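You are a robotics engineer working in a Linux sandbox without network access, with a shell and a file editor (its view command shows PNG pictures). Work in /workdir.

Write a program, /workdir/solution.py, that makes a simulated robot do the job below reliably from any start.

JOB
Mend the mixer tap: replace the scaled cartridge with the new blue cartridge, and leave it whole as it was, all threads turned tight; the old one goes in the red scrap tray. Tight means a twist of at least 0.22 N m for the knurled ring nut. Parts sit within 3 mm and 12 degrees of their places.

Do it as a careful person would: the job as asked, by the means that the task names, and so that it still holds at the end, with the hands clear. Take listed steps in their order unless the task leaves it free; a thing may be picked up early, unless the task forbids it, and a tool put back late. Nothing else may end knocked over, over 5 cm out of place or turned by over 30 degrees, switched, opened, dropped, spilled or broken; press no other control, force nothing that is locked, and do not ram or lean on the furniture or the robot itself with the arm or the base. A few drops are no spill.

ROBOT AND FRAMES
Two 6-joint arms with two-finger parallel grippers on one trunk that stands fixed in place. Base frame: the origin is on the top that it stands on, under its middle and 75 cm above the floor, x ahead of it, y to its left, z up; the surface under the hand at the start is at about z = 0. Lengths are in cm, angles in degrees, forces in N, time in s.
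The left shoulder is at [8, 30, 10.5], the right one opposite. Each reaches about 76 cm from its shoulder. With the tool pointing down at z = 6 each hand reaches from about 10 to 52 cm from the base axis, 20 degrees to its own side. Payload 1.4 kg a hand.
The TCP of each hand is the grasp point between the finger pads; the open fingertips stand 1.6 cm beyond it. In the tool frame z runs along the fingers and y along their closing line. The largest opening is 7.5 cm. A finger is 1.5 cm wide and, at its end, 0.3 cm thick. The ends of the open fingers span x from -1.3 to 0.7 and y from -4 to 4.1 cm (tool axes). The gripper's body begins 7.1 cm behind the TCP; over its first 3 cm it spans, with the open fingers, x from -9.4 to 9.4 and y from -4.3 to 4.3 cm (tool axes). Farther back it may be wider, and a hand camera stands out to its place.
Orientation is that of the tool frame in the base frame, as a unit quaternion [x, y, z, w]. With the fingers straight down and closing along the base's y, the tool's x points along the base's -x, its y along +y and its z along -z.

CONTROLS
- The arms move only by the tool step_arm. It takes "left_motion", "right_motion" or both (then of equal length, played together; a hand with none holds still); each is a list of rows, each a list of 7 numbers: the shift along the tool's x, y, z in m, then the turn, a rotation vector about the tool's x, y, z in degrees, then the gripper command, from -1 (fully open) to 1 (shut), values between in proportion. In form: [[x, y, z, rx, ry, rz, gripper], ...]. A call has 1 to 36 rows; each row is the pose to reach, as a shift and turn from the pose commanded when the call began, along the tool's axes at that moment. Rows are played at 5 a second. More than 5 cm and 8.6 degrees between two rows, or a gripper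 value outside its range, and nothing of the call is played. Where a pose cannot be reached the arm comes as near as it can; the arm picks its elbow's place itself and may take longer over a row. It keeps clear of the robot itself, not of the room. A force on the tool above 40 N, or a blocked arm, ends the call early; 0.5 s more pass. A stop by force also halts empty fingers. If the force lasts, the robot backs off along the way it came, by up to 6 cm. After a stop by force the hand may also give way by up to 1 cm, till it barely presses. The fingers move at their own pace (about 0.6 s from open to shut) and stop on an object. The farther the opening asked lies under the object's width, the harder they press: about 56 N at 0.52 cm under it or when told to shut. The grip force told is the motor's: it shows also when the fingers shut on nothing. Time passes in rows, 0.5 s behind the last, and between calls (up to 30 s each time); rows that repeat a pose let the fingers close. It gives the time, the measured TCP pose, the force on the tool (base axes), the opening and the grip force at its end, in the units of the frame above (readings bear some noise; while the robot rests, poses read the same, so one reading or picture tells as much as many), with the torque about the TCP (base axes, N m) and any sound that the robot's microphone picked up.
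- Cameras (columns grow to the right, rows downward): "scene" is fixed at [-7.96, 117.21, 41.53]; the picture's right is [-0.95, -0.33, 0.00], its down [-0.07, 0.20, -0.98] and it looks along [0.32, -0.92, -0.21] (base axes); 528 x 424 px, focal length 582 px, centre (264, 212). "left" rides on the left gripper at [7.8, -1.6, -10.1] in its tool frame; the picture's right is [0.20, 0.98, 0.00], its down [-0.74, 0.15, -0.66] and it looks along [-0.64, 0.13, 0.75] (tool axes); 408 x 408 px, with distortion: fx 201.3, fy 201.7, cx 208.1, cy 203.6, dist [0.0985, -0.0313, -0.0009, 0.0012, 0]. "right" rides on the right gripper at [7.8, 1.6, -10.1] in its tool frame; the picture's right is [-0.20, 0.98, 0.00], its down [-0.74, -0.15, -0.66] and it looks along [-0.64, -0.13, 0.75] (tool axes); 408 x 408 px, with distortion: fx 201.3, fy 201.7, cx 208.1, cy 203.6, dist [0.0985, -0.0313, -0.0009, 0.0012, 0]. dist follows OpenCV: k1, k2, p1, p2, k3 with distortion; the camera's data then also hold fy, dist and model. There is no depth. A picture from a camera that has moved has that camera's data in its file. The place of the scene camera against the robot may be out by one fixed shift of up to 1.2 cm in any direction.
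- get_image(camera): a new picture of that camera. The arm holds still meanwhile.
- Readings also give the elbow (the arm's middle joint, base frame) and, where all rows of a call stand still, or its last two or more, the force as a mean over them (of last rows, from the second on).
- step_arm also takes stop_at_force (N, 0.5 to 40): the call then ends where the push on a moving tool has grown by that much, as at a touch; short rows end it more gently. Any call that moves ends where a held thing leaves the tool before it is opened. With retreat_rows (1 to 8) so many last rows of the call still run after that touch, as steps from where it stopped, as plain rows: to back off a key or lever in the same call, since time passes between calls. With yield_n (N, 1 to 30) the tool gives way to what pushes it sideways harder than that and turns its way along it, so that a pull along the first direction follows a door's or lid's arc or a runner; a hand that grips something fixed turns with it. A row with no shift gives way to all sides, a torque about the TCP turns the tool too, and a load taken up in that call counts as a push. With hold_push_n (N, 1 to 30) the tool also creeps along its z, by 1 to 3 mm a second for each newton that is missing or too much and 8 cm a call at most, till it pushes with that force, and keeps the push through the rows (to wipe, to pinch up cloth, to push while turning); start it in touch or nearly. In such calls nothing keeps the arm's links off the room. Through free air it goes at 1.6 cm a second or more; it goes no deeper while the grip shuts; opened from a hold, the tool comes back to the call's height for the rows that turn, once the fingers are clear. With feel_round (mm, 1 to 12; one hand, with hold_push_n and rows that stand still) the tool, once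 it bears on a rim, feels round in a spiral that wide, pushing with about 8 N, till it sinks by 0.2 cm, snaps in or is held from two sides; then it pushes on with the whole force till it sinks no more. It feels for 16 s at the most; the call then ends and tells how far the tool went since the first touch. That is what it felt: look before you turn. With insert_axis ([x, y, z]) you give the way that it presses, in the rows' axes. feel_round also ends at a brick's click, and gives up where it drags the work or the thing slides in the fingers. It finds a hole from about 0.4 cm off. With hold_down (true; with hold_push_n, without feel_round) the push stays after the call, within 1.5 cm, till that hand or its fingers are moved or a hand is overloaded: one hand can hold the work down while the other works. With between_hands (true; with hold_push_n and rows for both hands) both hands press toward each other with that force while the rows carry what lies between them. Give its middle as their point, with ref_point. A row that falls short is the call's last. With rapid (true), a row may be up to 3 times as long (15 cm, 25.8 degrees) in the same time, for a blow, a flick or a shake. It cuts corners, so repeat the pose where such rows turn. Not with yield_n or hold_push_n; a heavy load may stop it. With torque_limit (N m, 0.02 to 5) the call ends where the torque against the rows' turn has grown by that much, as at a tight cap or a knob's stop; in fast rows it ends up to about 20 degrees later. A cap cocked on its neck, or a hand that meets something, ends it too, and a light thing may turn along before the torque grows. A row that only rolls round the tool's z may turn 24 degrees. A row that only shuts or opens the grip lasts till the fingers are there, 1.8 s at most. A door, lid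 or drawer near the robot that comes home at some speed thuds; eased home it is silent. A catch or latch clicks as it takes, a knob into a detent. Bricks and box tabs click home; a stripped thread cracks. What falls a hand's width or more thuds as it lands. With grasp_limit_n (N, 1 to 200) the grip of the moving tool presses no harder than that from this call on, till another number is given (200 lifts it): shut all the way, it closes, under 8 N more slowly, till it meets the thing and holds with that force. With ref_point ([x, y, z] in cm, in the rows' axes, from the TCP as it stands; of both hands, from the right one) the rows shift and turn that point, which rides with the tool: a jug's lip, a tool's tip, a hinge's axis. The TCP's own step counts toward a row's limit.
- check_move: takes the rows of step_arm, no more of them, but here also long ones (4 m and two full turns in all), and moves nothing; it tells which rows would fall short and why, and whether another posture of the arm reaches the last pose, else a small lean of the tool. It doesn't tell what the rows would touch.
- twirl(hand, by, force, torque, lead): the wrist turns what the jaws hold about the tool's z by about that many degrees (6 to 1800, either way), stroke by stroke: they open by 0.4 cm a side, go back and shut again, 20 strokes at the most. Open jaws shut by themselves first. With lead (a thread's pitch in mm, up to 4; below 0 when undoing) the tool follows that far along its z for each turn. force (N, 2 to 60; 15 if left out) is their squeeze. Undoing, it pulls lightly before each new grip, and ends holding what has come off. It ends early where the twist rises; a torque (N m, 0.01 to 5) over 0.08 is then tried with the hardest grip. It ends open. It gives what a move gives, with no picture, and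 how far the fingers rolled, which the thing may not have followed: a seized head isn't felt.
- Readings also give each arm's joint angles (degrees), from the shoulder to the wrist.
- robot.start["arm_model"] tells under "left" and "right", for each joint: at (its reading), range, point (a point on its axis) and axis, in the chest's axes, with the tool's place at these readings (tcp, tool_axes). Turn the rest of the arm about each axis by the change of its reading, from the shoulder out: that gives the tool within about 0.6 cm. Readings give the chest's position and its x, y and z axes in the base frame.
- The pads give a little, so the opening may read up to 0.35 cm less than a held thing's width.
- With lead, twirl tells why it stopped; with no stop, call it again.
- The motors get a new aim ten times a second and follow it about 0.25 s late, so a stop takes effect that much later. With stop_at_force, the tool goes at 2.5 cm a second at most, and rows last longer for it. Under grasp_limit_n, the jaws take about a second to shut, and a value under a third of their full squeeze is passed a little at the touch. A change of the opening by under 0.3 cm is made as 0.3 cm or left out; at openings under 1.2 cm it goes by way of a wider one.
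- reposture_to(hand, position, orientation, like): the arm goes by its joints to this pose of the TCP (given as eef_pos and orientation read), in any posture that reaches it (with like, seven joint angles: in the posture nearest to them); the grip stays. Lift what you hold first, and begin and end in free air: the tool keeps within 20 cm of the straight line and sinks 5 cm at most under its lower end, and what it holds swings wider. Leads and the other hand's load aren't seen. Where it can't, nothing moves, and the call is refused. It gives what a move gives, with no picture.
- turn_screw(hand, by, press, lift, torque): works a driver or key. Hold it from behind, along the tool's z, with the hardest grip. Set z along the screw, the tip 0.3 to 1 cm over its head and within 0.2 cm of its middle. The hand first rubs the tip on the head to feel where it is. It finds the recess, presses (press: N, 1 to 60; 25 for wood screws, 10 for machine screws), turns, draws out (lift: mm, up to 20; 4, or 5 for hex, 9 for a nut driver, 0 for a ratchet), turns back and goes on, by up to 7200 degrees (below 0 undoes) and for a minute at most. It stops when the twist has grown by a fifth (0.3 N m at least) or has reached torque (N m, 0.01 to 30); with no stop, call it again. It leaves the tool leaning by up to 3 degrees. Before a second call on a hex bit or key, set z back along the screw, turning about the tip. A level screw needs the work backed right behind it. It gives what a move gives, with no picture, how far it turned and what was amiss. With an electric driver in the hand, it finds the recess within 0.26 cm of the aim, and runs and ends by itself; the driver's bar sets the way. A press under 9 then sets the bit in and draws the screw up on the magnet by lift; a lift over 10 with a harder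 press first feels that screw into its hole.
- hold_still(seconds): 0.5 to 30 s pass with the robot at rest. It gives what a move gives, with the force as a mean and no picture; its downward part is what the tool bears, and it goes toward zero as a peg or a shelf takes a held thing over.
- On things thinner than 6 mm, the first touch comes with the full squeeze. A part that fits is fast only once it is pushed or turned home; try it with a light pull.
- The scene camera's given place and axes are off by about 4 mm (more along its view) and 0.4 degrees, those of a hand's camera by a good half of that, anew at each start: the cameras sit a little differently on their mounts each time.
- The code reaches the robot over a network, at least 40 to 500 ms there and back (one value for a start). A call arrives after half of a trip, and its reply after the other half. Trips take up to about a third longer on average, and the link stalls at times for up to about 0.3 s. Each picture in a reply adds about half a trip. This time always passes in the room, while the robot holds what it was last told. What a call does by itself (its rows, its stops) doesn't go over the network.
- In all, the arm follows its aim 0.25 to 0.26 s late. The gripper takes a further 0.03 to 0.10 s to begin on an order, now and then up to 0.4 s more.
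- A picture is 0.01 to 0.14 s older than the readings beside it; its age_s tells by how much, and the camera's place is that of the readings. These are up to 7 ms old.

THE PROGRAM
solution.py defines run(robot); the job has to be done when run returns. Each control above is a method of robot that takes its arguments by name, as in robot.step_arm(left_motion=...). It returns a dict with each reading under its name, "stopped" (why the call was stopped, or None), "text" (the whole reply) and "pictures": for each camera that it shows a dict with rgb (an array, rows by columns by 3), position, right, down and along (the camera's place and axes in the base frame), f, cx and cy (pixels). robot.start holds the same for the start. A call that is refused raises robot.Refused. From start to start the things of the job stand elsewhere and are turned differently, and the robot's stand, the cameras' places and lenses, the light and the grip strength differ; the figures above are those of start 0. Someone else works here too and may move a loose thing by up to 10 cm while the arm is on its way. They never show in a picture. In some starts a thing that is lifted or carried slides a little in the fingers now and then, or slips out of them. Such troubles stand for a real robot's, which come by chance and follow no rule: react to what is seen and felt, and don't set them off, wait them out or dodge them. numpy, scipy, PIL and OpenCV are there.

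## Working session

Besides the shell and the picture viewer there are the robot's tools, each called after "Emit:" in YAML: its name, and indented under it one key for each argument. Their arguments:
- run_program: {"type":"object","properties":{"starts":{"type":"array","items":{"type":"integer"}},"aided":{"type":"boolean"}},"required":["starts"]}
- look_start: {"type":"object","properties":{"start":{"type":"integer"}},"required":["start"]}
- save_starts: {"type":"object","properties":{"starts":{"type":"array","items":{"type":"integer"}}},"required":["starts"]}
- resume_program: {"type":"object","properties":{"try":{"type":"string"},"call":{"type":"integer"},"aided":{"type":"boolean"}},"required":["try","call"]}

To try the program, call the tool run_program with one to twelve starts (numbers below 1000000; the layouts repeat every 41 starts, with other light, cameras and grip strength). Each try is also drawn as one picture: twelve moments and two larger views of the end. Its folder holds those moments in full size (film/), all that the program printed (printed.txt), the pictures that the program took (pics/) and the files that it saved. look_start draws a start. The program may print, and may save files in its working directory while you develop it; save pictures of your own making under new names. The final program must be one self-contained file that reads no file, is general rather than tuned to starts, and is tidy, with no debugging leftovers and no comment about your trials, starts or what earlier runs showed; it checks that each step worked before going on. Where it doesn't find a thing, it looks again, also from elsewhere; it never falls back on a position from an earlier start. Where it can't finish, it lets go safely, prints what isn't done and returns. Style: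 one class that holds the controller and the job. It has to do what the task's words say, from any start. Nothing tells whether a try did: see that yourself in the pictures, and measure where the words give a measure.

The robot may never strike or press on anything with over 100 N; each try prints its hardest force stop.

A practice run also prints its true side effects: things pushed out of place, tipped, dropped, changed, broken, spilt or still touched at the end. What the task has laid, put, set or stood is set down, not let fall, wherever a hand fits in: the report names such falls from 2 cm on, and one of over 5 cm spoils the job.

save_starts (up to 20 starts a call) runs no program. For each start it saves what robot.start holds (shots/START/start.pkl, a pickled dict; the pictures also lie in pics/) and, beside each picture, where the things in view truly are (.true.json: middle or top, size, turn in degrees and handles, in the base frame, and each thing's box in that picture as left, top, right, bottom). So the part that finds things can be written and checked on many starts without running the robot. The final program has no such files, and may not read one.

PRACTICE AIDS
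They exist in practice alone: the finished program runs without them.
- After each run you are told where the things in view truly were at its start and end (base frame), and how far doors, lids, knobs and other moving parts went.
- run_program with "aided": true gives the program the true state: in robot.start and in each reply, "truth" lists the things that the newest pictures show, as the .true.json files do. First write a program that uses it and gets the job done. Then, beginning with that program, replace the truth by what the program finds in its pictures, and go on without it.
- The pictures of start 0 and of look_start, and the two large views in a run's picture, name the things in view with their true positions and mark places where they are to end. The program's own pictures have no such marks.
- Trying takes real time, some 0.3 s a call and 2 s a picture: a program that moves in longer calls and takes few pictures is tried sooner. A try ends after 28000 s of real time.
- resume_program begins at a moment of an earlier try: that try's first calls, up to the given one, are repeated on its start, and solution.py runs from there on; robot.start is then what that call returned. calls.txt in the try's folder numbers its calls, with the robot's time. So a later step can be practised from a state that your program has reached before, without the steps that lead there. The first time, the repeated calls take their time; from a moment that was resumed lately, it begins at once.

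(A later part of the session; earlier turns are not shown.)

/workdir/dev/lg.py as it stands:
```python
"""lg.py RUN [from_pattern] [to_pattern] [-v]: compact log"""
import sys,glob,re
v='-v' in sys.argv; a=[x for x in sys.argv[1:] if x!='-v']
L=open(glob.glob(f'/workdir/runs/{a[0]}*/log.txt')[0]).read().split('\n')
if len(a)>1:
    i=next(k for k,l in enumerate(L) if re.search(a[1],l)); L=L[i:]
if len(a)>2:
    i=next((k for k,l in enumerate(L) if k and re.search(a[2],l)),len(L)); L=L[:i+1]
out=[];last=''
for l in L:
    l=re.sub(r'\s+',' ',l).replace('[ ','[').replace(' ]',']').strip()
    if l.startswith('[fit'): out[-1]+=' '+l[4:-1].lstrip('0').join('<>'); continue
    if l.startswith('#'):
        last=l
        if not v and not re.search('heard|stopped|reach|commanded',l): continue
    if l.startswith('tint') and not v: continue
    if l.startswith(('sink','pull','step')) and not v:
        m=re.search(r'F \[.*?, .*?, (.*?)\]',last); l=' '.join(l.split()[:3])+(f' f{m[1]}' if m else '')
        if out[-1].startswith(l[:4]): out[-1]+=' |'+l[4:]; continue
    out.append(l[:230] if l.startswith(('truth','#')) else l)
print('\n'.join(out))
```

View /tmp/a.png

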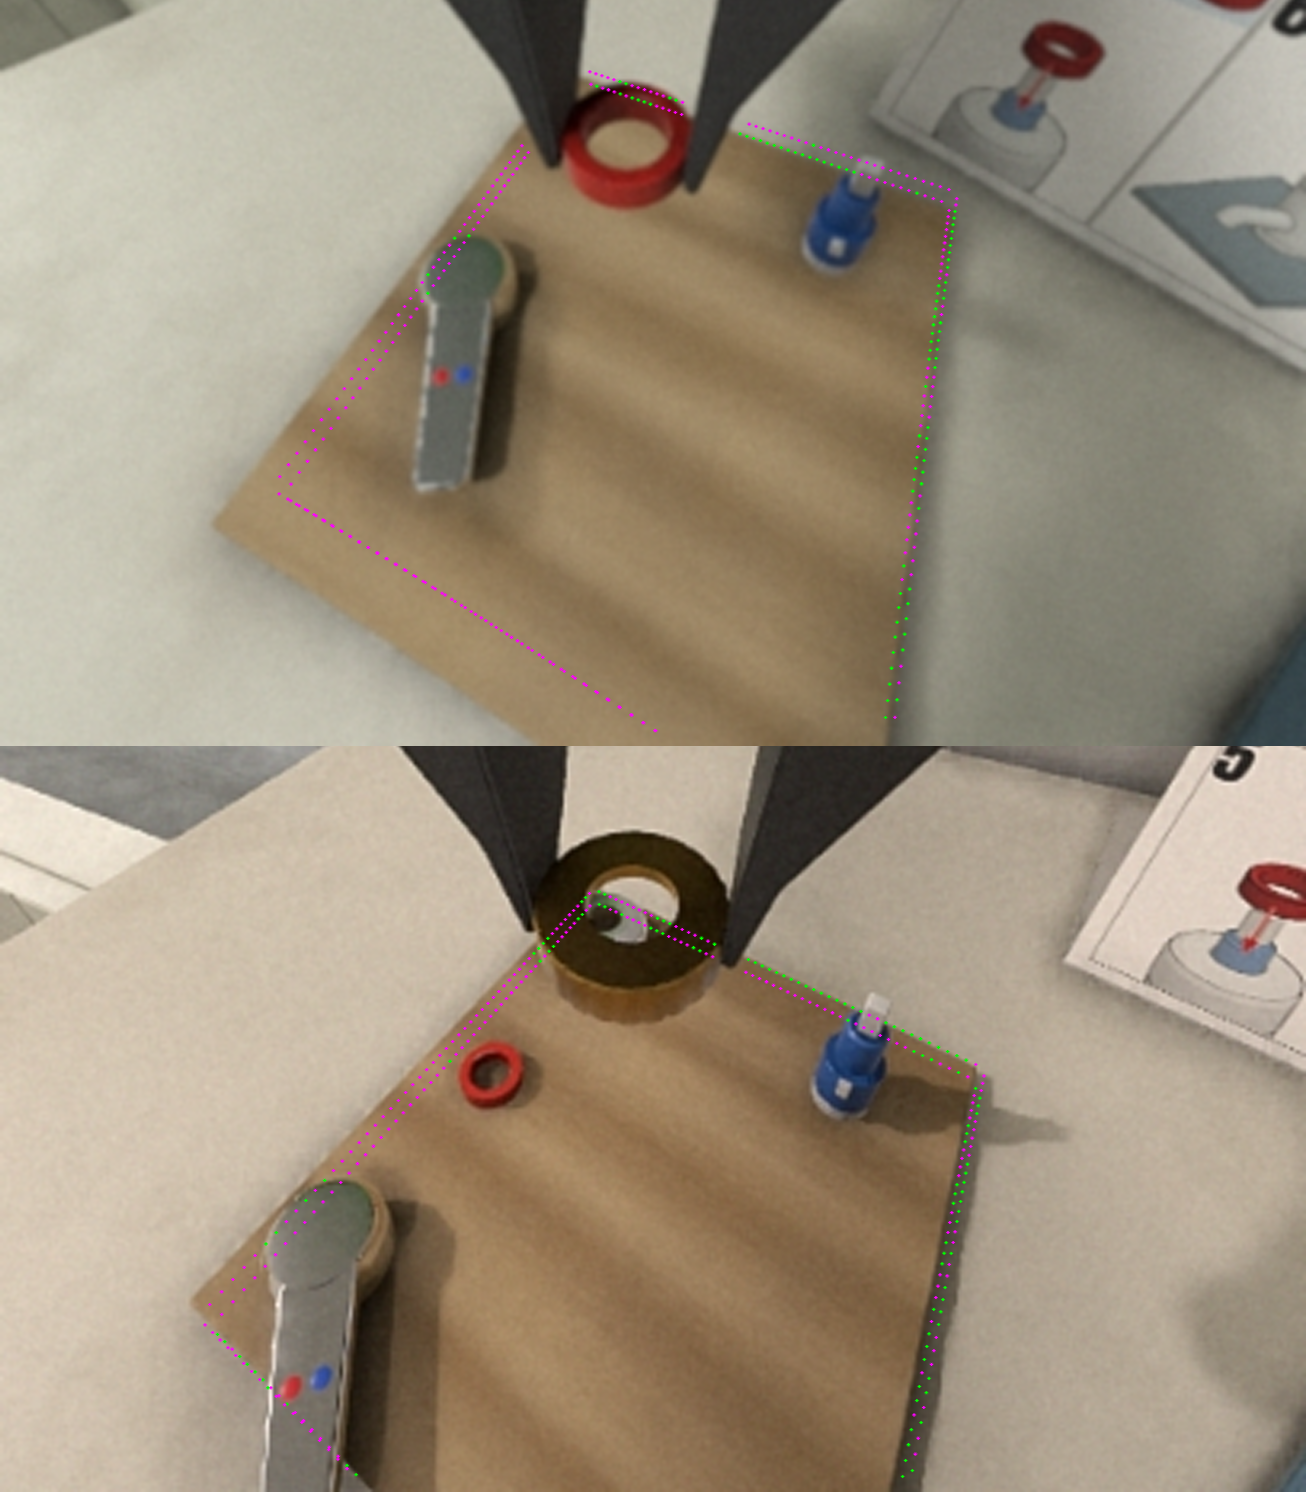

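```bash
cd /workdir && for s in 1 3 5 8; do echo "--- $s"; python3 dev/lg.py 017_start$s | grep -E '^(calib|fits|spot for|=====|TROUBLE|mount)|^sink' | awk '/^calib/{c=$0;next} {if(c){print c;c=""} print}' | sed -n '1,32p' | cut -c1-200; done
```

```text
--- 1
mount right [7.62 1.72 -10.19] 0.97
mount left [7.68 -1.86 -9.72] 0.98
===== 0 look_round [] call 0 cpu 0.60
fits [0.93, 0.93, 0.93, 0.92] [36.49 -10.16 0.42] -108.49 <1>
fits [0.79, 0.42, 0.52, 0.46] [37.96 12.05 1.03] -108.12 <2>
calib [-0.01 -0.24 -1.57 5.31 -1.8 3.54 34.19 12.39 0.96 -105.4] 3.46 0.76
fits [0.71, 0.87, 0.72, 0.87] [28.09 43.01 0.87] -73.63 <9>
===== 1 remove ['lever'] call 23 cpu 4.65
spot for lever 6.90 [24.46 49.57 2.13]
sink 0.90 0.79 f1.7 | 0.60 0.63 f1.7 | 0.30 0.29 f2.3 | -0.00 0.23 f8.3 | -0.30 0.18 f12.4
===== 2 remove ['collar'] call 49 cpu 5.37
spot for collar 6.35 [34. 52.47 2.1]
sink 0.90 1.02 f1.9 | 0.60 0.71 f0.5 | 0.30 0.28 f0.6 | -0.00 0.12 f6.7 | -0.30 0.05 f12.1
===== 3 remove ['dome'] call 79 cpu 6.11
spot for dome 6.11 [26.69 34.63 2.14]
sink 0.90 0.91 f2.3 | 0.60 0.68 f1.2 | 0.30 0.27 f1.7 | -0.00 0.04 f5.8 | -0.30 -0.11 f13.5
===== 4 remove ['nut'] call 104 cpu 6.71
spot for nut 2.57 [26.65 41.95 2.13]
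sink 0.90 1.04 f2.1 | 0.60 0.57 f-0.6 | 0.30 0.32 f2.2 | -0.00 0.10 f4.3 | -0.30 0.03 f15.1
===== 5 choose_scrap_hand [] call 271 cpu 9.10
===== 6 scrap [] call 271 cpu 11.14
fits [0.93, 0.93, 0.93, 0.93] [33.56 -11.71 1.2] -109.58 <55>
fits [0.79, 0.79, 0.79, 0.79] [33.66 -11.72 1.53] -109.07 <60>
sink 0.90 1.08 f1.3 | 0.60 0.55 f0.6 | 0.30 0.44 f4.2 | -0.00 0.37 f6.0 | -0.30 0.29 f8.1
===== 7 refit ['new cartridge'] call 306 cpu 14.45
sink 3.35 3.38 f1.7 | 3.05 3.07 f2.2 | 2.75 2.79 f2.5 | 2.45 2.61 f3.9 | 2.15 2.43 f5.7 | 1.85 2.06 f6.7 | 1.55 1.76 f6.4 | 1.25 1.52 f8.1 | 0.95 1.23 f7.0 | 0.65 0.92 f7.2 | 0.35 0.64 f7.1 | 0.05 0.3
===== 8 refit ['nut'] call 348 cpu 15.24
sink 5.13 5.17 f2.0 | 4.83 4.88 f0.8 | 4.53 4.55 f2.0 | 4.23 4.31 f2.2 | 3.93 3.98 f1.9 | 3.63 3.81 f1.6 | 3.33 3.51 f3.0 | 3.03 3.14 f1.6 | 2.73 2.81 f2.0 | 2.43 2.56 f0.7 | 2.13 2.22 f2.0 | 1.83 1.9
===== 9 refit ['dome'] call 520 cpu 17.61
sink 5.42 5.50 f1.7 | 5.12 5.04 f2.9 | 4.82 4.80 f1.5 | 4.52 4.45 f2.9 | 4.22 4.24 f2.5 | 3.92 3.91 f1.0 | 3.62 3.55 f2.0 | 3.32 3.20 f2.3 | 3.02 2.86 f2.3 | 2.72 2.64 f1.7 | 2.42 2.35 f2.4 | 2.12 1.9
sink 1.04 1.55 f14.2
sink 0.95 1.49 f14.1
--- 3
mount right [7.97 1.74 -10.61] 0.95
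mount left [7.51 -1.62 -10.11] 0.99
===== 0 look_round [] call 0 cpu 0.53
fits [0.95, 0.95, 0.95, 0.95] [33.23 -31.54 -0.49] -118.77 <1>
fits [0.44, 0.41, 0.34, 0.4] [23.22 -1.23 0.56] -102.51 <2>
fits [0.8, 0.5, 0.45, 0.45] [23.43 -1.47 0.4] -103.31 <3>
calib [-0.04 0.82 -1.15 1.59 -2.01 -2.77 21.74 -1.42 0.33 -106.87] 3.62 0.77
fits [0.96, 0.89, 0.96, 0.89] [29.11 26.54 0.87] -104.78 <10>
===== 1 remove ['lever'] call 33 cpu 7.08
spot for lever 6.89 [32.71 33.17 1.88]
TROUBLE the lever slipped out of the fingers play
===== 2 remove ['collar'] call 55 cpu 7.79
TROUBLE the fingers missed the collar take_hold
spot for collar 6.76 [39.43 31.34 1.89]
sink 0.90 0.93 f1.5 | 0.60 0.63 f3.0 | 0.30 0.19 f1.6 | 0.00 -0.09 f0.9 | -0.30 -0.25 f3.8 | -0.60 -0.60 f2.6 | -0.90 -0.91 f1.4
===== 3 remove ['dome'] call 95 cpu 8.81
spot for dome 5.98 [23.88 20.05 1.94]
sink 0.90 0.90 f1.9 | 0.60 0.55 f1.1 | 0.30 0.37 f1.6 | 0.00 0.03 f2.0 | -0.30 -0.32 f2.1 | -0.60 -0.61 f2.8 | -0.90 -0.65 f11.7
===== 4 remove ['nut'] call 122 cpu 9.43
spot for nut 0.68 [27.66 26.28 1.9]
sink 0.90 0.93 f2.2 | 0.60 0.67 f1.3 | 0.30 0.31 f2.2 | -0.00 0.01 f2.2 | -0.30 -0.28 f1.5 | -0.60 -0.59 f3.1 | -0.90 -0.64 f12.1
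===== 5 choose_scrap_hand [] call 289 cpu 11.84
fits [0.58, 0.41, 0.38, 0.43] [22. -0.18 -0.52] -103.47 <57>
calib [0.03 0.83 -3.56 2.37 1.79 3.15 22.6 -0.86 0.93 -106.87] 8.47 0.78
TROUBLE the views of the tap do not agree choose_scrap_hand
fits [0.79, 0.39, 0.36, 0.42] [22.49 -0.87 0.93] -106.76 <64>
calib [0. 0.14 -1.5 1.02 1.84 3.03 22.54 -1. 0.44 -106.79] 6.91 0.74
TROUBLE the views of the tap do not agree choose_scrap_hand
fits [0.81, 0.37, 0.33, 0.45] [22.54 -0.92 0.4] -106.72 <71>
calib [0. 0.06 -1.23 0.9 1.7 3.2 22.45 -1. 0.4 -106.93] 3.99 0.74
===== 6 scrap [] call 338 cpu 25.41
fits [0.95, 0.95, 0.95, 0.95] [33.18 -32.18 -0.04] -122.52 <78>
--- 5
mount right [8.06 1.99 -10.51] 0.95
mount left [7.51 -1.67 -10.17] 1.00
===== 0 look_round [] call 0 cpu 0.51
fits [0.93, 0.93, 0.93, 0.93] [26.45 -21.94 -0.72] -92.99 <1>
fits [0.85, 0.36, 0.5, 0.38] [23.92 6.64 -0.15] -128.96 <2>
calib [0.03 -0.09 -0.63 0.08 1.96 2.78 24.94 6.99 0.3 -125.96] 5.09 0.82
fits [0.96, 0.84, 0.96, 0.84] [30.4 35.13 0.03] -97.68 <9>
===== 1 remove ['lever'] call 27 cpu 4.84
spot for lever 6.95 [22.91 43.56 1.22]
sink 0.90 1.08 f0.0 | 0.60 0.72 f1.5 | 0.30 0.40 f1.2 | -0.00 0.16 f7.0 | -0.30 0.05 f16.2
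===== 2 remove ['collar'] call 52 cpu 5.60
spot for collar 6.74 [30.91 42.49 1.19]
sink 0.90 0.91 f2.4 | 0.60 0.62 f0.3 | 0.30 0.33 f2.1 | 0.00 0.02 f3.7 | -0.30 -0.06 f9.9
===== 3 remove ['dome'] call 77 cpu 6.30
spot for dome 6.40 [39.76 41.28 1.21]
sink 0.90 0.73 f-0.3 | 0.60 0.66 f1.4 | 0.30 0.45 f1.4 | 0.00 0.14 f1.6 | -0.30 0.04 f7.9
===== 4 remove ['nut'] call 104 cpu 6.95
spot for nut 5.90 [25.86 28.03 1.2]
sink 0.90 0.96 f2.2 | 0.60 0.64 f1.8 | 0.30 0.29 f0.9 | 0.00 0.14 f8.1 | -0.30 0.07 f18.1
===== 5 choose_scrap_hand [] call 276 cpu 9.40
fits [0.83, 0.49, 0.39, 0.44] [25.45 6.09 -0.02] -127.37 <55>
calib [-0.03 0.96 -2.35 0.98 -1.43 -2.42 24.82 6.93 0.61 -124.51] 4.70 0.84
===== 6 scrap [] call 291 cpu 12.94
fits [0.95, 0.95, 0.95, 0.95] [26.31 -21.11 0.22] -90.08 <62>
fits [0.95, 0.95, 0.95, 0.95] [26.44 -21.29 0.2] -90.45 <67>
sink 0.90 1.01 f2.5 | 0.60 0.72 f2.5 | 0.30 0.32 f1.7 | 0.00 0.10 f2.2 | -0.30 -0.13 f12.9
===== 7 refit ['new cartridge'] call 318 cpu 16.19
sink 3.42 3.49 f2.4 | 3.12 3.08 f2.3 | 2.82 2.83 f3.1 | 2.52 2.74 f9.9
sink 2.14 2.68 f19.9
sink 2.08 2.66 f19.9
sink 2.06 2.67 f21.5
sink 2.07 2.68 f19.4
--- 8
mount right [7.81 1.51 -10.18] 1.00
mount left [7.76 -1.55 -9.8] 0.95
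===== 0 look_round [] call 0 cpu 0.51
fits [0.95, 0.95, 0.95, 0.95] [34.15 -23.25 -0.3] -119.42 <1>
fits [0.72, 0.32, 0.46, 0.29] [24.29 0.18 0.48] -140.58 <2>
calib [-0.01 0.21 -0.91 2.62 0.48 -4.06 23.92 1.9 0.41 -144.35] 4.24 0.76
fits [0.92, 0.86, 0.92, 0.86] [30.2 34.24 0.09] -88.50 <9>
===== 1 remove ['lever'] call 29 cpu 6.12
spot for lever 6.84 [30.56 41.8 1.26]
sink 0.90 0.89 f1.4 | 0.60 0.66 f1.4 | 0.30 0.35 f2.0 | 0.00 0.12 f3.7 | -0.30 0.01 f12.9
===== 2 remove ['collar'] call 56 cpu 6.89
spot for collar 6.56 [38.53 41.97 1.24]
sink 0.90 0.98 f2.4 | 0.60 0.61 f1.4 | 0.30 0.29 f1.1 | 0.00 0.00 f3.1 | -0.30 -0.07 f9.6
===== 3 remove ['dome'] call 81 cpu 7.58
spot for dome 6.09 [26.87 26.66 1.24]
sink 0.90 1.00 f1.7 | 0.60 0.68 f2.0 | 0.30 0.25 f0.6 | -0.00 0.15 f9.7
TROUBLE the dome has moved remove
TROUBLE the dome has moved remove
TROUBLE the dome has moved remove
TROUBLE the dome has moved remove
```

```bash
cd /workdir && python3 dev/lg.py 017_start3 '===== 2' 'held collar' -v | cut -c1-220; grep -n -i "slip\|left the tool\|thud" runs/017_start3/calls.txt | head; sed -n 48,52p runs/017_start3/calls.txt | cut -c1-300
```

```text
===== 2 remove ['collar'] call 55 cpu 7.79
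GRASP collar [-0.03 -0.1 1.78 0. 0. 75.]
#56 t103.9 n20 l [21.64 -1.24 17.] err [-0.02 -0.06 0.15] [-0.6 -0. -0.4] F [-1.5, 3.0, -1.3] T [0.01, 0.01, -0.03] w 4.71 0.10
truth scale.cart [21.8, -1.0, 10.1] y-106 t0
track plate [-0. 0.08 -0.09 -0.04 0.04 0.24] support 0.76 406 <19>
#58 t105.6 n5 l [21.7 -1.27 14.8] err [-0.08 -0.06 0.13] [-0.5 0.2 -0.7] F [-3.0, 4.1, -1.9] T [-0.03, 0.04, -0.07] w 4.71 0.00
#59 t106.8 n3 l [21.7 -1.27 13.5] err [-0.2 0.17 -0.2] [0.5 0.6 -0.3] F [3.2, -6.3, 2.8] T [0.0, 0.08, -0.03] w 4.71 0.00
#60 t108.0 n2 l [21.7 -1.27 13.5] err [-0.01 0.07 -0.06] [0.3 -0.1 0.2] F [-0.5, 1.4, -2.0] T [0.01, 0.05, -0.04] w 4.71 0.10
track plate [0.09 0.02 0.03 -0.02 -0.04 -0.07] support 0.74 384 <20>
#62 t109.1 n2 l [21.69 -1.35 12.93] err [0.02 0.04 0.16] [0.2 -0.1 0.1] F [1.7, -2.5, 2.5] T [0.01, 0.06, -0.06] w 4.71 0.10
#63 t110.1 n2 l [21.69 -1.35 12.93] err [0.03 -0.04 0.09] [0.1 -0.1 0.1] F [1.3, -1.7, 1.7] T [0.02, 0.08, -0.02] w 4.71 0.00
#64 t112.5 n7 l [21.69 -1.35 12.93] err [0.01 -0.04 -0.18] [0.1 -0. 0.2] F [-1.2, 1.1, -1.3] T [0.0, 0.02, -0.02] w 4.10 14.40
#65 t114.0 n4 l [21.69 -1.35 12.93] err [0.02 -0.04 -0.17] [0.1 -0. 0.2] F [2.1, -4.0, 1.8] T [0.02, 0.08, -0.02] w 4.60 0.10
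TROUBLE the fingers missed the collar take_hold
#66 t117.2 n13 l [21.69 -1.35 18.] err [0.23 -0.23 -0.21] [-0.2 -0.5 0.6] F [2.9, -5.4, 1.8] T [0.0, -0.02, -0.01] w 4.60 0.10
GRASP collar [-0.1 0. 1.78 0. 0. 0.]
#67 t121.2 n17 l [21.8 -1.31 17.13] err [-0.09 -0.03 0.09] [-0.5 0. 0.7] F [0.5, 0.2, 1.8] T [-0.02, 0.04, 0.05] w 4.60 0.00
track plate [0.14 -0.11 0.01 0.13 0. -0.11] support 0.78 420 <21>
#69 t123.0 n5 l [21.64 -1.42 14.91] err [-0.01 0.05 0.14] [-0.2 -0.1 0.5] F [1.2, 1.1, 1.5] T [0.02, 0.02, 0.05] w 4.60 0.10
#70 t124.2 n3 l [21.64 -1.42 13.61] err [-0.02 0.08 -0.16] [0.4 0.3 0.1] F [3.1, -5.7, 2.8] T [0.05, 0.01, 0.07] w 4.60 0.00
#71 t125.1 n2 l [21.64 -1.42 13.61] err [-0.03 0.05 -0.17] [0.4 0.3 -0.] F [-0.9, 1.9, -2.7] T [0.02, 0.01, 0.05] w 4.60 0.10
#72 t126.1 n2 l [21.64 -1.42 13.61] err [0.04 -0.01 -0.02] [-0.1 0.2 -0.] F [1.8, -5.4, 1.7] T [0.02, 0.02, 0.05] w 4.60 0.00
track plate [0.12 -0.06 0.09 0.06 -0.11 -0.1] support 0.75 399 <22>
#74 t127.3 n2 l [21.58 -1.52 12.98] err [0.06 0.01 -0.01] [0. 0.1 0.1] F [3.9, -6.6, 2.4] T [0.05, -0.03, 0.01] w 4.60 0.00
#75 t130.6 n7 l [21.58 -1.52 12.98] err [0.05 0.04 -0.04] [0.2 0. 0.1] F [-0.1, 1.8, 0.3] T [0.05, -0.01, 0.05] w 2.62 15.40
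#76 t132.6 n7 l [21.58 -1.52 14.44] err [0.04 -0.15 0.14] [-0.6 -0.3 -0.2] F [-1.6, 5.5, -2.9] T [-0.04, 0.0, 0.04] w 2.62 16.10
#77 t134.6 n7 l [21.58 -1.52 17.21] err [0.06 -0.27 -0.19] [-0.4 0. -0.2] F [1.1, -0.9, -1.7] T [-0.08, 0.04, -0.03] w 2.62 15.80
truth colla.ring [22.0, -1.6, 15.3] y-106 t4
held collar [-0.05 0. 0.02 -0.03 0.16 -0.01] support 0.85 87
48 85.0 s get_image
49 89.3 s step_arm
50 94.9 s step_arm
51 95.9 s step_arm
52 96.7 s reposture_to
```

```bash
cd /workdir && python3 dev/lg.py 017_start1 '===== 8' | cut -c1-420
```

```text
===== 8 refit ['nut'] call 348 cpu 15.24
GRASP nut [0.1 -0.03 1.85 0. 0. 165.]
spot nut [26.58 41.92 2.24] -125.92 moved [0.04 0.06 -0.03] support 0.74 122 <72>
spot nut [26.65 41.94 2.24] -125.92 moved [-0.05 0.05 0.] support 0.77 122 <73>
truth ring.nut [27.9, 42.2, 3.5] y-47 t1
held nut [0.19 -0.02 0.07 -0.12 -0.29 0.05] support 0.86 99 <74>
truth ring.nut [35.5, 12.8, 15.6] y-35 t1
held nut [0.03 0.01 -0.03 -0.18 0.31 0.01] support 0.72 99 <75>
track plate [0. -0.08 0.02 0.01 -0.17 0.04] support 0.77 314 <76>
truth ring.nut [35.7, 13.2, 14.8] y-34 t0
held nut [0.01 -0. -0.01 -0.11 0.12 -0.] support 0.76 99 <77>
track plate [0.04 -0.01 0.09 0.01 -0.21 -0.05] support 0.80 314 <78>
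aim [-0.05 0.06 -0.08 0.01 0.08 -0.1]
sink 5.13 5.17 f2.0 | 4.83 4.88 f0.8 | 4.53 4.55 f2.0 | 4.23 4.31 f2.2 | 3.93 3.98 f1.9 | 3.63 3.81 f1.6 | 3.33 3.51 f3.0 | 3.03 3.14 f1.6 | 2.73 2.81 f2.0 | 2.43 2.56 f0.7 | 2.13 2.22 f2.0 | 1.83 1.92 f1.6 | 1.53 1.61 f1.4 | 1.23 1.27 f2.0 | 0.93 0.99 f1.8 | 0.63 0.89 f5.5 | 0.33 0.79 f9.4
landed nut 0.79
step -14 -0.02 f-2.1 | -28 -0.07 f-2.2 | -42 -0.09 f-1.9 | -56 -0.04 f-2.4 | -70 -0.06 f-3.1 | -84 -0.07 f-1.5 | -98 -0.04 f1.8 | -112 -0.01 f-3.3 | -126 -0.02 f-1.5 | -140 -0.02 f0.4 | -154 0.00 f-0.4 | -168 -0.01 f-0.7
stroke 0 0.00
truth blue.cart [35.4, 13.2, 10.2] y-105 t2; ring.nut [35.6, 13.1, 9.9] y158 t0
track plate [-0.08 0.09 0.06 0.19 0.05 0.23] support 0.62 375 <79>
seat gap nut [0.01 0.05 0.48 0.49 -0.42 0.] 0.85 <80>
step -14 -0.01 f-0.1 | -28 0.02 f1.5 | -42 -0.01 f1.1 | -56 -0.03 f2.1 | -70 0.00 f1.2 | -84 -0.04 f3.9 | -98 -0.03 f4.4 | -112 -0.02 f5.9 | -126 0.00 f8.1 | -140 -0.01 f8.8 | -154 0.01 f7.6 | -168 0.02 f8.3
stroke 1 0.00
truth ring.nut [35.6, 13.1, 9.8] y-8 t0
track plate [-0.04 0.05 0.06 0.07 -0.11 -0.11] support 0.79 366 <81>
seat gap nut [0.02 0.01 0.4 0.46 -0.58 -0.] 0.85 <82>
step -14 0.01 f0.1 | -28 0.00 f3.9 | -42 0.01 f-0.1 | -56 0.00 f-0.2 | -70 -0.03 f2.2 | -84 0.01 f0.1 | -98 -0.01 f6.1 | -112 -0.04 f7.1 | -126 -0.04 f9.3 | -140 -0.01 f6.9 | -154 -0.01 f3.6 | -168 0.03 f4.9
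stroke 2 0.00
truth ring.nut [35.6, 13.1, 9.8] y-173 t0
track plate [0. -0.04 0.05 0.11 -0.12 -0.01] support 0.78 359 <83>
seat gap nut [0.04 0.02 0.34 0.28 -0.46 -0.] 0.85 <84>
step -14 0.02 f0.0 | -28 -0.01 f0.4 | -42 -0.01 f-0.4 | -56 -0.02 f-0.2 | -70 -0.01 f-0.5 | -84 0.00 f-0.2 | -98 -0.03 f-0.1 | -112 -0.01 f5.3 | -126 -0.01 f4.4 | -140 0.01 f3.9 | -154 -0.02 f2.7 | -168 0.00 f6.1
stroke 3 0.00
truth ring.nut [35.6, 13.1, 9.7] y20 t0
track plate [-0.01 -0.01 0.1 -0.01 -0.02 0.17] support 0.74 355 <85>
seat gap nut [0.03 0.01 0.27 0.35 -0.57 -0.] 0.86 <86>
step -14 0.05 f-0.5 | -28 -0.02 f1.1 | -42 -0.03 f0.2 | -56 -0.01 f-0.6 | -70 0.00 f0.0 | -84 0.01 f-0.3 | -98 0.00 f1.2 | -112 0.00 f0.2 | -126 0.00 f1.0 | -140 0.00 f0.0 | -154 0.01 f3.8 | -168 0.00 f3.8
stroke 4 0.00
truth ring.nut [35.6, 13.1, 9.6] y-145 t0
track plate [0. -0.02 0.04 0.05 -0.04 -0.16] support 0.79 355 <87>
seat gap nut [0.04 0.01 0.22 0.3 -0.65 -0.] 0.89 <88>
step -14 0.01 f-0.5 | -28 0.01 f-0.1 | -42 -0.01 f-0.6 | -56 -0.02 f-1.0 | -70 -0.04 f0.3 | -84 0.00 f-0.2 | -98 -0.01 f6.1 | -112 0.02 f-0.3 | -126 0.01 f4.4 | -140 0.01 f5.3 | -154 0.02 f4.0 | -168 0.02 f1.4
stroke 5 0.01
truth ring.nut [35.6, 13.1, 9.6] y48 t0
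track plate [-0.01 -0. 0.04 0.04 0. 0.08] support 0.76 354 <89>
seat gap nut [0.03 0.02 0.16 0.19 -0.57 -0.] 0.83 <90>
step -14 0.00 f-0.6 | -28 0.02 f-0.2 | -42 0.02 f0.4 | -56 0.03 f0.9 | -70 -0.03 f0.1 | -84 -0.04 f4.4 | -98 -0.01 f1.0 | -112 -0.03 f4.5 | -126 0.01 f5.0 | -140 0.02 f5.5 | -154 0.03 f5.7 | -168 0.09 f5.8
stroke 6 0.02
truth blue.cart [35.4, 13.2, 10.1] y-105 t0; ring.nut [35.6, 13.1, 9.5] y-117 t0
track plate [0. -0.01 0.06 -0. -0. 0.01] support 0.76 355 <91>
seat gap nut [0.04 0. 0.09 -0.19 -0.73 -0.] 0.78 <92>
step -14 0.20 f0.7 | -17 0.06 f-0.4 | -31 0.60 f0.0 | -34 0.49 f0.0 | -37 0.41 f0.2 | -40 0.48 f-0.1 | -43 0.65 f-0.6 | -46 0.75 f1.1 | -49 0.84 f-0.2
stroke 7 0.65
truth ring.nut [35.6, 13.1, 9.5] y-139 t0
track plate [-0.06 -0.1 0.06 -0.02 -0.13 -0.1] support 0.83 374 <93>
seat gap nut [0.01 0.01 -0.04 -0.34 0.15 0.] 0.74 <94>
===== 9 refit ['dome'] call 520 cpu 17.61
GRASP dome [-0.03 -0.1 1.85 0. 0. 75.]
spot dome [26.58 34.71 1.99] -62.27 moved [-0.03 0.01 -0.06] support 0.60 106 <95>
spot dome [26.61 34.69 2.08] -62.27 moved [0.03 0.02 0.09] support 0.74 106 <96>
truth dome.cove [28.2, 35.2, 4.0] y-62 t0
held dome [0. -0.01 -0.02 -0.23 0.45 0.05] support 0.90 87 <97>
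truth dome.cove [35.5, 12.8, 16.1] y-105 t2
held dome [0.05 -0. -0.08 -0.18 -0.67 0.03] support 0.94 87 <98>
track plate [-0.07 0.07 0.01 -0.15 -0.01 0.07] support 0.87 263 <99>
truth dome.cove [35.8, 13.1, 15.2] y-105 t1
held dome [0.01 -0. -0.01 -0.07 0.32 -0.] support 0.92 87 <100>
track plate [-0.06 -0.01 0.03 -0.14 -0.07 -0.03] support 0.85 239 <101>
aim [0.05 0.1 -0.04 0.69 -0.17 -0.11]
truth dome.cove [35.7, 13.2, 15.3] y-105 t0
held dome [0. 0. -0. -0.11 0.07 -0.01] support 0.90 88 <102>
track plate [-0. -0.02 0.01 -0.24 0. 0.02] support 0.85 238 <103>
aim [-0.05 0.04 0.08 0.04 0.21 -0.11]
sink 5.42 5.50 f1.7 | 5.12 5.04 f2.9 | 4.82 4.80 f1.5 | 4.52 4.45 f2.9 | 4.22 4.24 f2.5 | 3.92 3.91 f1.0 | 3.62 3.55 f2.0 | 3.32 3.20 f2.3 | 3.02 2.86 f2.3 | 2.72 2.64 f1.7 | 2.42 2.35 f2.4 | 2.12 1.99 f0.7 | 1.82 1.82 f2.0 | 1.52 1.74 f8.0 | 1.22 1.64 f12.9
landed dome 1.64
sink 1.04 1.55 f14.2
landed dome 1.55
sink 0.95 1.49 f14.1
landed dome 1.49
sink 0.89 1.37 f12.1
landed dome 1.37
sink 0.77 1.23 f11.2
landed dome 1.23
TROUBLE the dome does not go on refit
truth dome.cove [35.7, 13.2, 16.1] y-104 t9
held dome [0.02 -0. -0.2 0.37 -7.23 0.08] support 0.87 86 <104>
track plate [0.14 0.08 0. -0.12 -0.06 -0.18] support 0.86 266 <105>
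truth dome.cove [35.7, 13.1, 15.2] y-104 t6
held dome [-0.01 0. 0.02 0.13 0.13 0.18] support 0.86 86 <106>
track plate [-0.02 -0.09 -0.03 -0.2 0.05 -0.16] support 0.88 238 <107>
aim [0.02 0.22 0.01 6.48 -2.03 0.02]
truth dome.cove [35.6, 13.2, 15.1] y-104 t6
held dome [0. -0.01 -0.01 0.12 -0.04 0.18] support 0.84 86 <108>
track plate [0.06 0.14 0.09 -0.01 0.03 -0.06] support 0.90 235 <109>
aim [-0.03 -0. -0.07 6.51 -1.78 -0.35]
sink 5.30 5.46 f-2.4 | 5.00 5.13 f2.2 | 4.70 4.79 f-2.6 | 4.40 4.51 f3.3 | 4.10 4.16 f-3.6 | 3.80 3.87 f-3.2 | 3.50 3.71 f1.6 | 3.20 3.34 f-2.8 | 2.90 3.06 f1.6 | 2.60 2.69 f-0.2 | 2.30 2.40 f1.8 | 2.00 2.12 f-2.3 | 1.70 1.84 f2.1 | 1.40 1.71 f10.2
landed dome 1.71
sink 1.11 1.62 f13.3
landed dome 1.62
sink 1.02 1.08 f1.4 | 0.72 0.63 f0.3 | 0.42 0.31 f-1.1 | 0.12 0.23 f7.4 | -0.18 0.17 f10.3
landed dome 0.17
sink -0.48 0.14 f12.9 | -0.63 0.10 f13.4 | -0.78 0.07 f12.4 | -0.93 0.03 f19.8
truth blue.cart [35.4, 13.2, 10.1] y-106 t0; dome.cove [35.6, 13.1, 9.8] y-104 t0
track plate [-0.09 0.01 0.04 0.14 -0.03 0.31] support 0.77 342 <110>
seat gap dome [-0. -0.01 -0.01 0.02 -0. -0.] 0.59 <111>
track plate [-0.04 -0.02 0.04 0.15 -0.1 0.11] support 0.75 338 <112>
track plate [0.02 -0.02 0.1 0.03 -0.13 -0.08] support 0.74 331 <113>
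sink 0.70 0.73 f2.3 | 0.40 0.30 f1.4 | 0.10 0.20 f3.9 | -0.20 0.13 f9.7 | -0.50 0.07 f12.2
#618 t913.8 n2 l [34.09 12.5 12.62] err [0.02 -0.06 0.72] [-0.3 -0.9 -0.] F [3.7, -2.1, 17.1] T [-0.01, 0.24, 0.05] w 2.41 0.20 ['heard: snap']
sink -0.80 -0.08 f17.1
truth dome.cove [35.6, 13.1, 9.6] y-104 t0
track plate [-0.03 -0.05 0.06 0.04 -0.12 0.07] support 0.79 343 <114>
seat gap dome [0.01 -0.01 0.02 0.02 -0.2 -0.] 0.58 <115>
===== 10 refit ['collar'] call 621 cpu 19.74
GRASP collar [-0.03 -0.1 1.78 0. 0. 75.]
spot collar [33.92 52.54 2.23] -35.58 moved [0.2 -0.02 -0.] support 0.94 119 <116>
spot collar [33.9 52.6 2.2] -35.58 moved [-0.06 0.04 -0.03] support 0.86 118 <117>
truth colla.ring [35.3, 53.1, 2.8] y-36 t1
held collar [-0.02 0.01 0.06 -0.15 -0.11 -0.02] support 0.89 88 <118>
truth colla.ring [35.4, 12.9, 15.4] y-112 t3
held collar [-0.02 0.01 0.02 -0.17 -0.42 -0.03] support 0.85 89 <119>
track plate [-0.07 0.07 0.09 0.09 -0.02 -0.13] support 0.75 301 <120>
truth colla.ring [35.5, 13.2, 14.7] y-113 t2
held collar [-0.01 0. 0.03 -0.16 -0.12 -0.02] support 0.88 89 <121>
track plate [0.01 -0.07 0.08 0.13 0.02 -0.02] support 0.74 282 <122>
aim [-0.03 0.06 -0.09 1.05 0.11 -0.24]
sink 3.16 3.11 f2.0 | 2.86 3.04 f-4.0 | 2.56 2.75 f2.0 | 2.26 2.44 f1.7 | 1.96 2.19 f2.5 | 1.66 1.75 f2.2 | 1.36 1.38 f2.4 | 1.06 1.05 f2.7 | 0.76 0.87 f3.4 | 0.46 0.51 f2.0 | 0.16 0.20 f2.4 | -0.14 -0.03 f4.0 | -0.44 -0.20 f5.9 | -0.74 -0.28 f10.7
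landed collar -0.28
truth colla.ring [35.6, 13.1, 11.2] y-118 t0
track plate [0.11 -0.03 0.06 0.14 -0.01 -0.08] support 0.79 407 <123>
seat gap collar [-0. -0.02 -0.73 0.21 0.02 -0.] 0.56 <124>
===== 11 refit ['lever'] call 657 cpu 20.57
GRASP lever [-0. -0.1 1.84 2.36 -2.36 89.98]
spot lever [24.41 49.45 2.29] -44.47 moved [0.12 0.01 -0.08] support 0.71 117 <125>
spot lever [24.4 49.56 2.22] -44.38 moved [-0.09 0.07 -0.07] support 0.68 117 <126>
truth mixer.leve [24.1, 48.1, 3.8] y-40 t2
held lever [0.02 -0. -0.03 -0.31 -0.47 -0.17] support 0.58 104 <127>
truth mixer.leve [32.7, 13.3, 15.9] y-99 t4
held lever [0.14 0.02 -0.04 -0.24 -1.99 0.1] support 0.58 104 <128>
track plate [-0.08 -0.01 -0.01 -0.09 -0. 0.14] support 0.77 173 <129>
truth mixer.leve [32.9, 13.5, 15.2] y-98 t3
held lever [-0.06 0.03 0.06 -0.69 -0.55 -5.29] support 0.68 107 <130>
track plate [0.01 -0.01 0.08 -0.06 -0.07 0.06] support 0.81 163 <131>
aim [-0.1 0.21 -0.2 1.68 0.46 5.09]
truth mixer.leve [32.9, 13.9, 15.5] y-103 t2
held lever [-0. -0.01 0. 0.07 0.02 0.14] support 0.67 107 <132>
track plate [0.16 -0.04 0.04 -0.07 -0.03 -0.33] support 0.84 165 <133>
aim [-0.19 0.06 0.1 0.8 -0.35 0.19]
truth mixer.leve [32.7, 13.7, 15.4] y-103 t2
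held lever [0. -0. 0. 0.12 0.22 0.01] support 0.70 107 <134>
track plate [-0.04 0.1 0.07 -0.04 -0.02 0.09] support 0.90 152 <135>
aim [0.03 -0.09 -0.07 0.44 -0.37 -0.31]
sink 1.91 1.97 f0.1 | 1.61 1.74 f1.2 | 1.31 1.35 f0.7 | 1.01 0.77 f1.2 | 0.71 0.47 f1.5 | 0.41 0.12 f1.3 | 0.11 0.04 f4.6 | -0.19 -0.08 f9.8
landed lever -0.08
sink -0.49 -0.18 f13.9
#697 t1018.0 n2 l [34.15 12.29 14.27] err [0.07 0.05 0.39] [-0.4 -0.7 -0.] F [4.0, -3.1, 15.3] T [0.3, 0.36, -0.05] w 3.66 57.10 ['heard: snap']
sink -0.64 -0.25 f15.3
truth blue.cart [35.4, 13.2, 10.1] y-105 t0; mixer.leve [32.9, 13.8, 13.2] y-103 t0
track plate [-0.1 -0.02 0.14 0.14 -0.17 0.21] support 0.70 295 <136>
seat gap lever [-0.02 0.04 -0.1 -1.97 0.69 -0.41] 0.64 <137>
===== 12 rest [] call 701 cpu 21.73
END call 702 cpu 21.76
```

```bash
cd /workdir && grep -h -i "felt\|feel\|spiral" runs/*/log.txt | cut -c1-420 | head -20; python3 dev/lg.py 017_start5 '===== 7' '===== 8' | cut -c1-420;  python3 dev/lg.py 017_start3 '===== 11' | cut -c1-420
```

```text
===== 7 refit ['new cartridge'] call 318 cpu 16.19
GRASP new cartridge [-0. -0.1 5.14 2.36 -2.36 89.98]
spot new cartridge [37.12 28.13 0.98] -98.18 moved [-0.22 0.3 0.06] support 0.90 175 <70>
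spot new cartridge [37.14 28.03 1.06] -97.93 moved [0.1 0.03 0.08] support 0.82 176 <71>
truth blue.cart [36.6, 27.8, 6.1] y-97 t1
held new cartridge [-0.02 0.04 -0.04 0.45 0.86 -0.21] support 0.85 131 <72>
truth blue.cart [23.9, 7.0, 14.9] y-126 t1
held new cartridge [-0.01 0.01 0.01 -0.15 0.51 -0.43] support 0.83 131 <73>
track plate [-0.04 0.14 0.01 -0.08 -0.07 -0.16] support 0.92 248 <74>
truth blue.cart [24.0, 6.9, 14.0] y-126 t1
held new cartridge [-0.01 0. 0.02 -0.06 0.17 -0.17] support 0.83 131 <75>
track plate [-0.03 0.03 0.04 0.01 -0.08 -0.01] support 0.89 244 <76>
aim [0.14 -0.04 -0.05 -0.73 -0.2 0.46]
truth blue.cart [24.1, 7.1, 14.0] y-126 t2
held new cartridge [-0. -0. 0. 0.13 0.02 0.05] support 0.85 131 <77>
track plate [0.05 -0.01 0.04 0.01 -0.04 -0.2] support 0.90 248 <78>
aim [-0.1 0.04 -0.03 0.18 0.13 0.03]
truth blue.cart [24.0, 7.0, 14.0] y-126 t1
held new cartridge [-0.01 0. 0.01 -0.01 0.04 -0.02] support 0.84 131 <79>
track plate [-0. -0.05 0.02 -0.12 -0.11 0.11] support 0.93 244 <80>
aim [-0.01 -0.01 -0.02 -0.21 0.3 -0.24]
sink 3.42 3.49 f2.4 | 3.12 3.08 f2.3 | 2.82 2.83 f3.1 | 2.52 2.74 f9.9
landed new cartridge 2.74
sink 2.14 2.68 f19.9
landed new cartridge 2.68
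sink 2.08 2.66 f19.9
landed new cartridge 2.66
sink 2.06 2.67 f21.5
landed new cartridge 2.67
sink 2.07 2.68 f19.4
landed new cartridge 2.68
TROUBLE the new cartridge does not go on refit
truth blue.cart [23.9, 7.0, 14.8] y-126 t1
held new cartridge [-0. 0. -0. -0.09 0.25 -0.08] support 0.85 131 <81>
track plate [-0.05 0.07 0.05 -0.05 -0.12 0.04] support 0.89 248 <82>
truth blue.cart [24.0, 6.9, 14.0] y-126 t2
held new cartridge [-0. 0. 0. -0.03 0.08 -0.05] support 0.84 131 <83>
track plate [-0.11 0.02 0.05 -0.01 -0.06 0.14] support 0.89 247 <84>
aim [0.13 0.01 -0.02 0.15 -0.1 -0.01]
truth blue.cart [24.0, 7.0, 14.0] y-126 t2
held new cartridge [-0. -0. 0. 0.04 -0.03 0.03] support 0.83 131 <85>
track plate [-0.06 -0. 0.07 -0.01 -0.05 0.07] support 0.90 245 <86>
aim [0.07 0.03 -0.01 0.18 -0.13 -0.11]
sink 3.38 3.54 f1.9 | 3.08 3.08 f1.6 | 2.78 2.85 f2.2 | 2.48 2.54 f3.7 | 2.18 2.40 f3.9 | 1.88 2.12 f8.3 | 1.58 1.79 f8.4 | 1.28 1.40 f7.2 | 0.98 1.12 f7.7 | 0.68 0.77 f6.8 | 0.38 0.53 f7.6 | 0.08 0.17 f7.5 | -0.22 -0.06 f6.8 | -0.52 -0.24 f8.6 | -0.82 -0.29 f14.0 | -0.97 -0.32 f18.1 | -1.12 -0.42 f22.2 | -1.27 -0.45 f22.6 | -1.42 -0.56 f24.4 | -1.57 -0.68 f24.6 | -1.72 -0.71 f28.6
landed new cartridge -0.71
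truth blue.cart [24.2, 7.0, 10.1] y-126 t1
track plate [0.13 -0.05 0.01 -0.04 -0.01 -0.31] support 0.88 423 <87>
seat gap new cartridge [-0.03 -0. -0.11 0.31 0.02 2.91] 0.85 <88>
===== 8 refit ['nut'] call 390 cpu 17.52
===== 11 refit ['lever'] call 665 cpu 33.26
GRASP lever [-0. -0.1 1.84 4.71 -4.71 89.91]
spot lever [31.9 32.78 1.75] -80.54 moved [0.4 0.14 -0.1] support 0.64 119 <141>
spot lever [31.96 32.62 1.66] -80.78 moved [0.17 0.04 -0.09] support 0.56 117 <142>
truth mixer.leve [29.8, 32.3, 3.9] y-77 t0
held lever [-0.59 0.03 0.77 0.13 -2.69 -1.86] support 0.66 102 <143>
truth mixer.leve [19.2, -0.6, 16.5] y-105 t2
held lever [0.03 -0.01 -0.03 -0.16 0.39 -0.58] support 0.70 102 <144>
track plate [-0.17 -0. -0.05 -0.08 -0.09 -0.05] support 0.92 145 <145>
truth mixer.leve [19.1, -0.4, 15.7] y-105 t2
held lever [-0.05 -0.02 -0.03 -0.16 1.88 -0.58] support 0.75 102 <146>
track plate [-0.11 0.05 -0.09 -0.05 -0.12 0.07] support 0.90 144 <147>
aim [0.23 0.06 0.03 -0.61 -1.72 0.67]
truth mixer.leve [19.3, -0.1, 15.5] y-105 t1
held lever [0.03 -0.01 -0.03 -0.25 0.89 0.22] support 0.79 102 <148>
track plate [0.06 -0.08 -0.05 -0.06 -0.09 -0.23] support 0.83 163 <149>
aim [-0.08 0.07 -0.05 -0.97 0.16 0.18]
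sink 1.95 1.80 f2.4 | 1.65 1.58 f3.2 | 1.35 1.51 f7.6 | 1.05 1.46 f11.0
landed lever 1.46
sink 0.86 1.41 f14.1
landed lever 1.41
sink 0.81 1.39 f16.2
landed lever 1.39
sink 0.79 1.40 f14.3
landed lever 1.40
sink 0.80 1.39 f15.3
landed lever 1.39
TROUBLE the lever does not go on refit
truth mixer.leve [19.3, -0.2, 16.2] y-106 t1
held lever [0.02 -0.01 -0.02 -0.17 0.43 -0.3] support 0.80 103 <150>
track plate [-0.06 0.07 -0.06 -0.06 -0.06 0.28] support 0.86 161 <151>
truth mixer.leve [19.3, -0.1, 15.4] y-106 t1
held lever [-0. -0. 0. -0.07 -0.2 -0.27] support 0.78 103 <152>
track plate [0.07 0.01 -0.04 -0.07 -0.06 -0.14] support 0.84 161 <153>
aim [-0.13 0.06 -0.09 0.2 0.05 0.55]
truth mixer.leve [19.3, -0.3, 15.4] y-106 t1
held lever [0.01 -0. -0.01 -0.08 0.28 0.36] support 0.83 104 <154>
track plate [0.04 -0.08 -0.01 -0.08 -0.1 -0.18] support 0.80 158 <155>
aim [-0.02 0.16 -0.15 -0.31 0.27 -0.27]
truth mixer.leve [19.2, -0.1, 15.5] y-106 t1
held lever [-0.01 0. 0.01 0.02 -0.23 -0.22] support 0.83 104 <156>
track plate [0.05 0. 0.02 -0.09 -0.08 0.13] support 0.81 160 <157>
aim [-0.11 -0.05 -0.05 0.03 -0.2 -0.06]
sink 1.91 1.98 f2.5 | 1.61 1.53 f2.1 | 1.31 1.28 f2.9 | 1.01 0.95 f2.5 | 0.71 0.65 f2.6 | 0.41 0.39 f2.1 | 0.11 0.06 f2.2 | -0.19 0.01 f5.4 | -0.49 -0.09 f11.7
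landed lever -0.09
sink -0.79 -0.19 f14.0
#724 t1036.9 n2 l [20.97 -1.25 13.71] err [0.09 -0.09 0.8] [-1.4 -1. 0.1] F [1.7, 1.1, 14.2] T [0.44, 0.03, -0.03] w 3.72 59.10 ['heard: snap']
sink -1.09 -0.29 f14.2
truth mixer.leve [19.3, -0.3, 13.2] y-106 t0
track plate [-0.12 0.1 0. -0.19 -0.14 0.08] support 0.81 282 <158>
seat gap lever [0. 0.04 -0.09 -0.84 -0.04 0.1] 0.72 <159>
===== 12 rest [] call 728 cpu 35.09
END call 729 cpu 35.13
```

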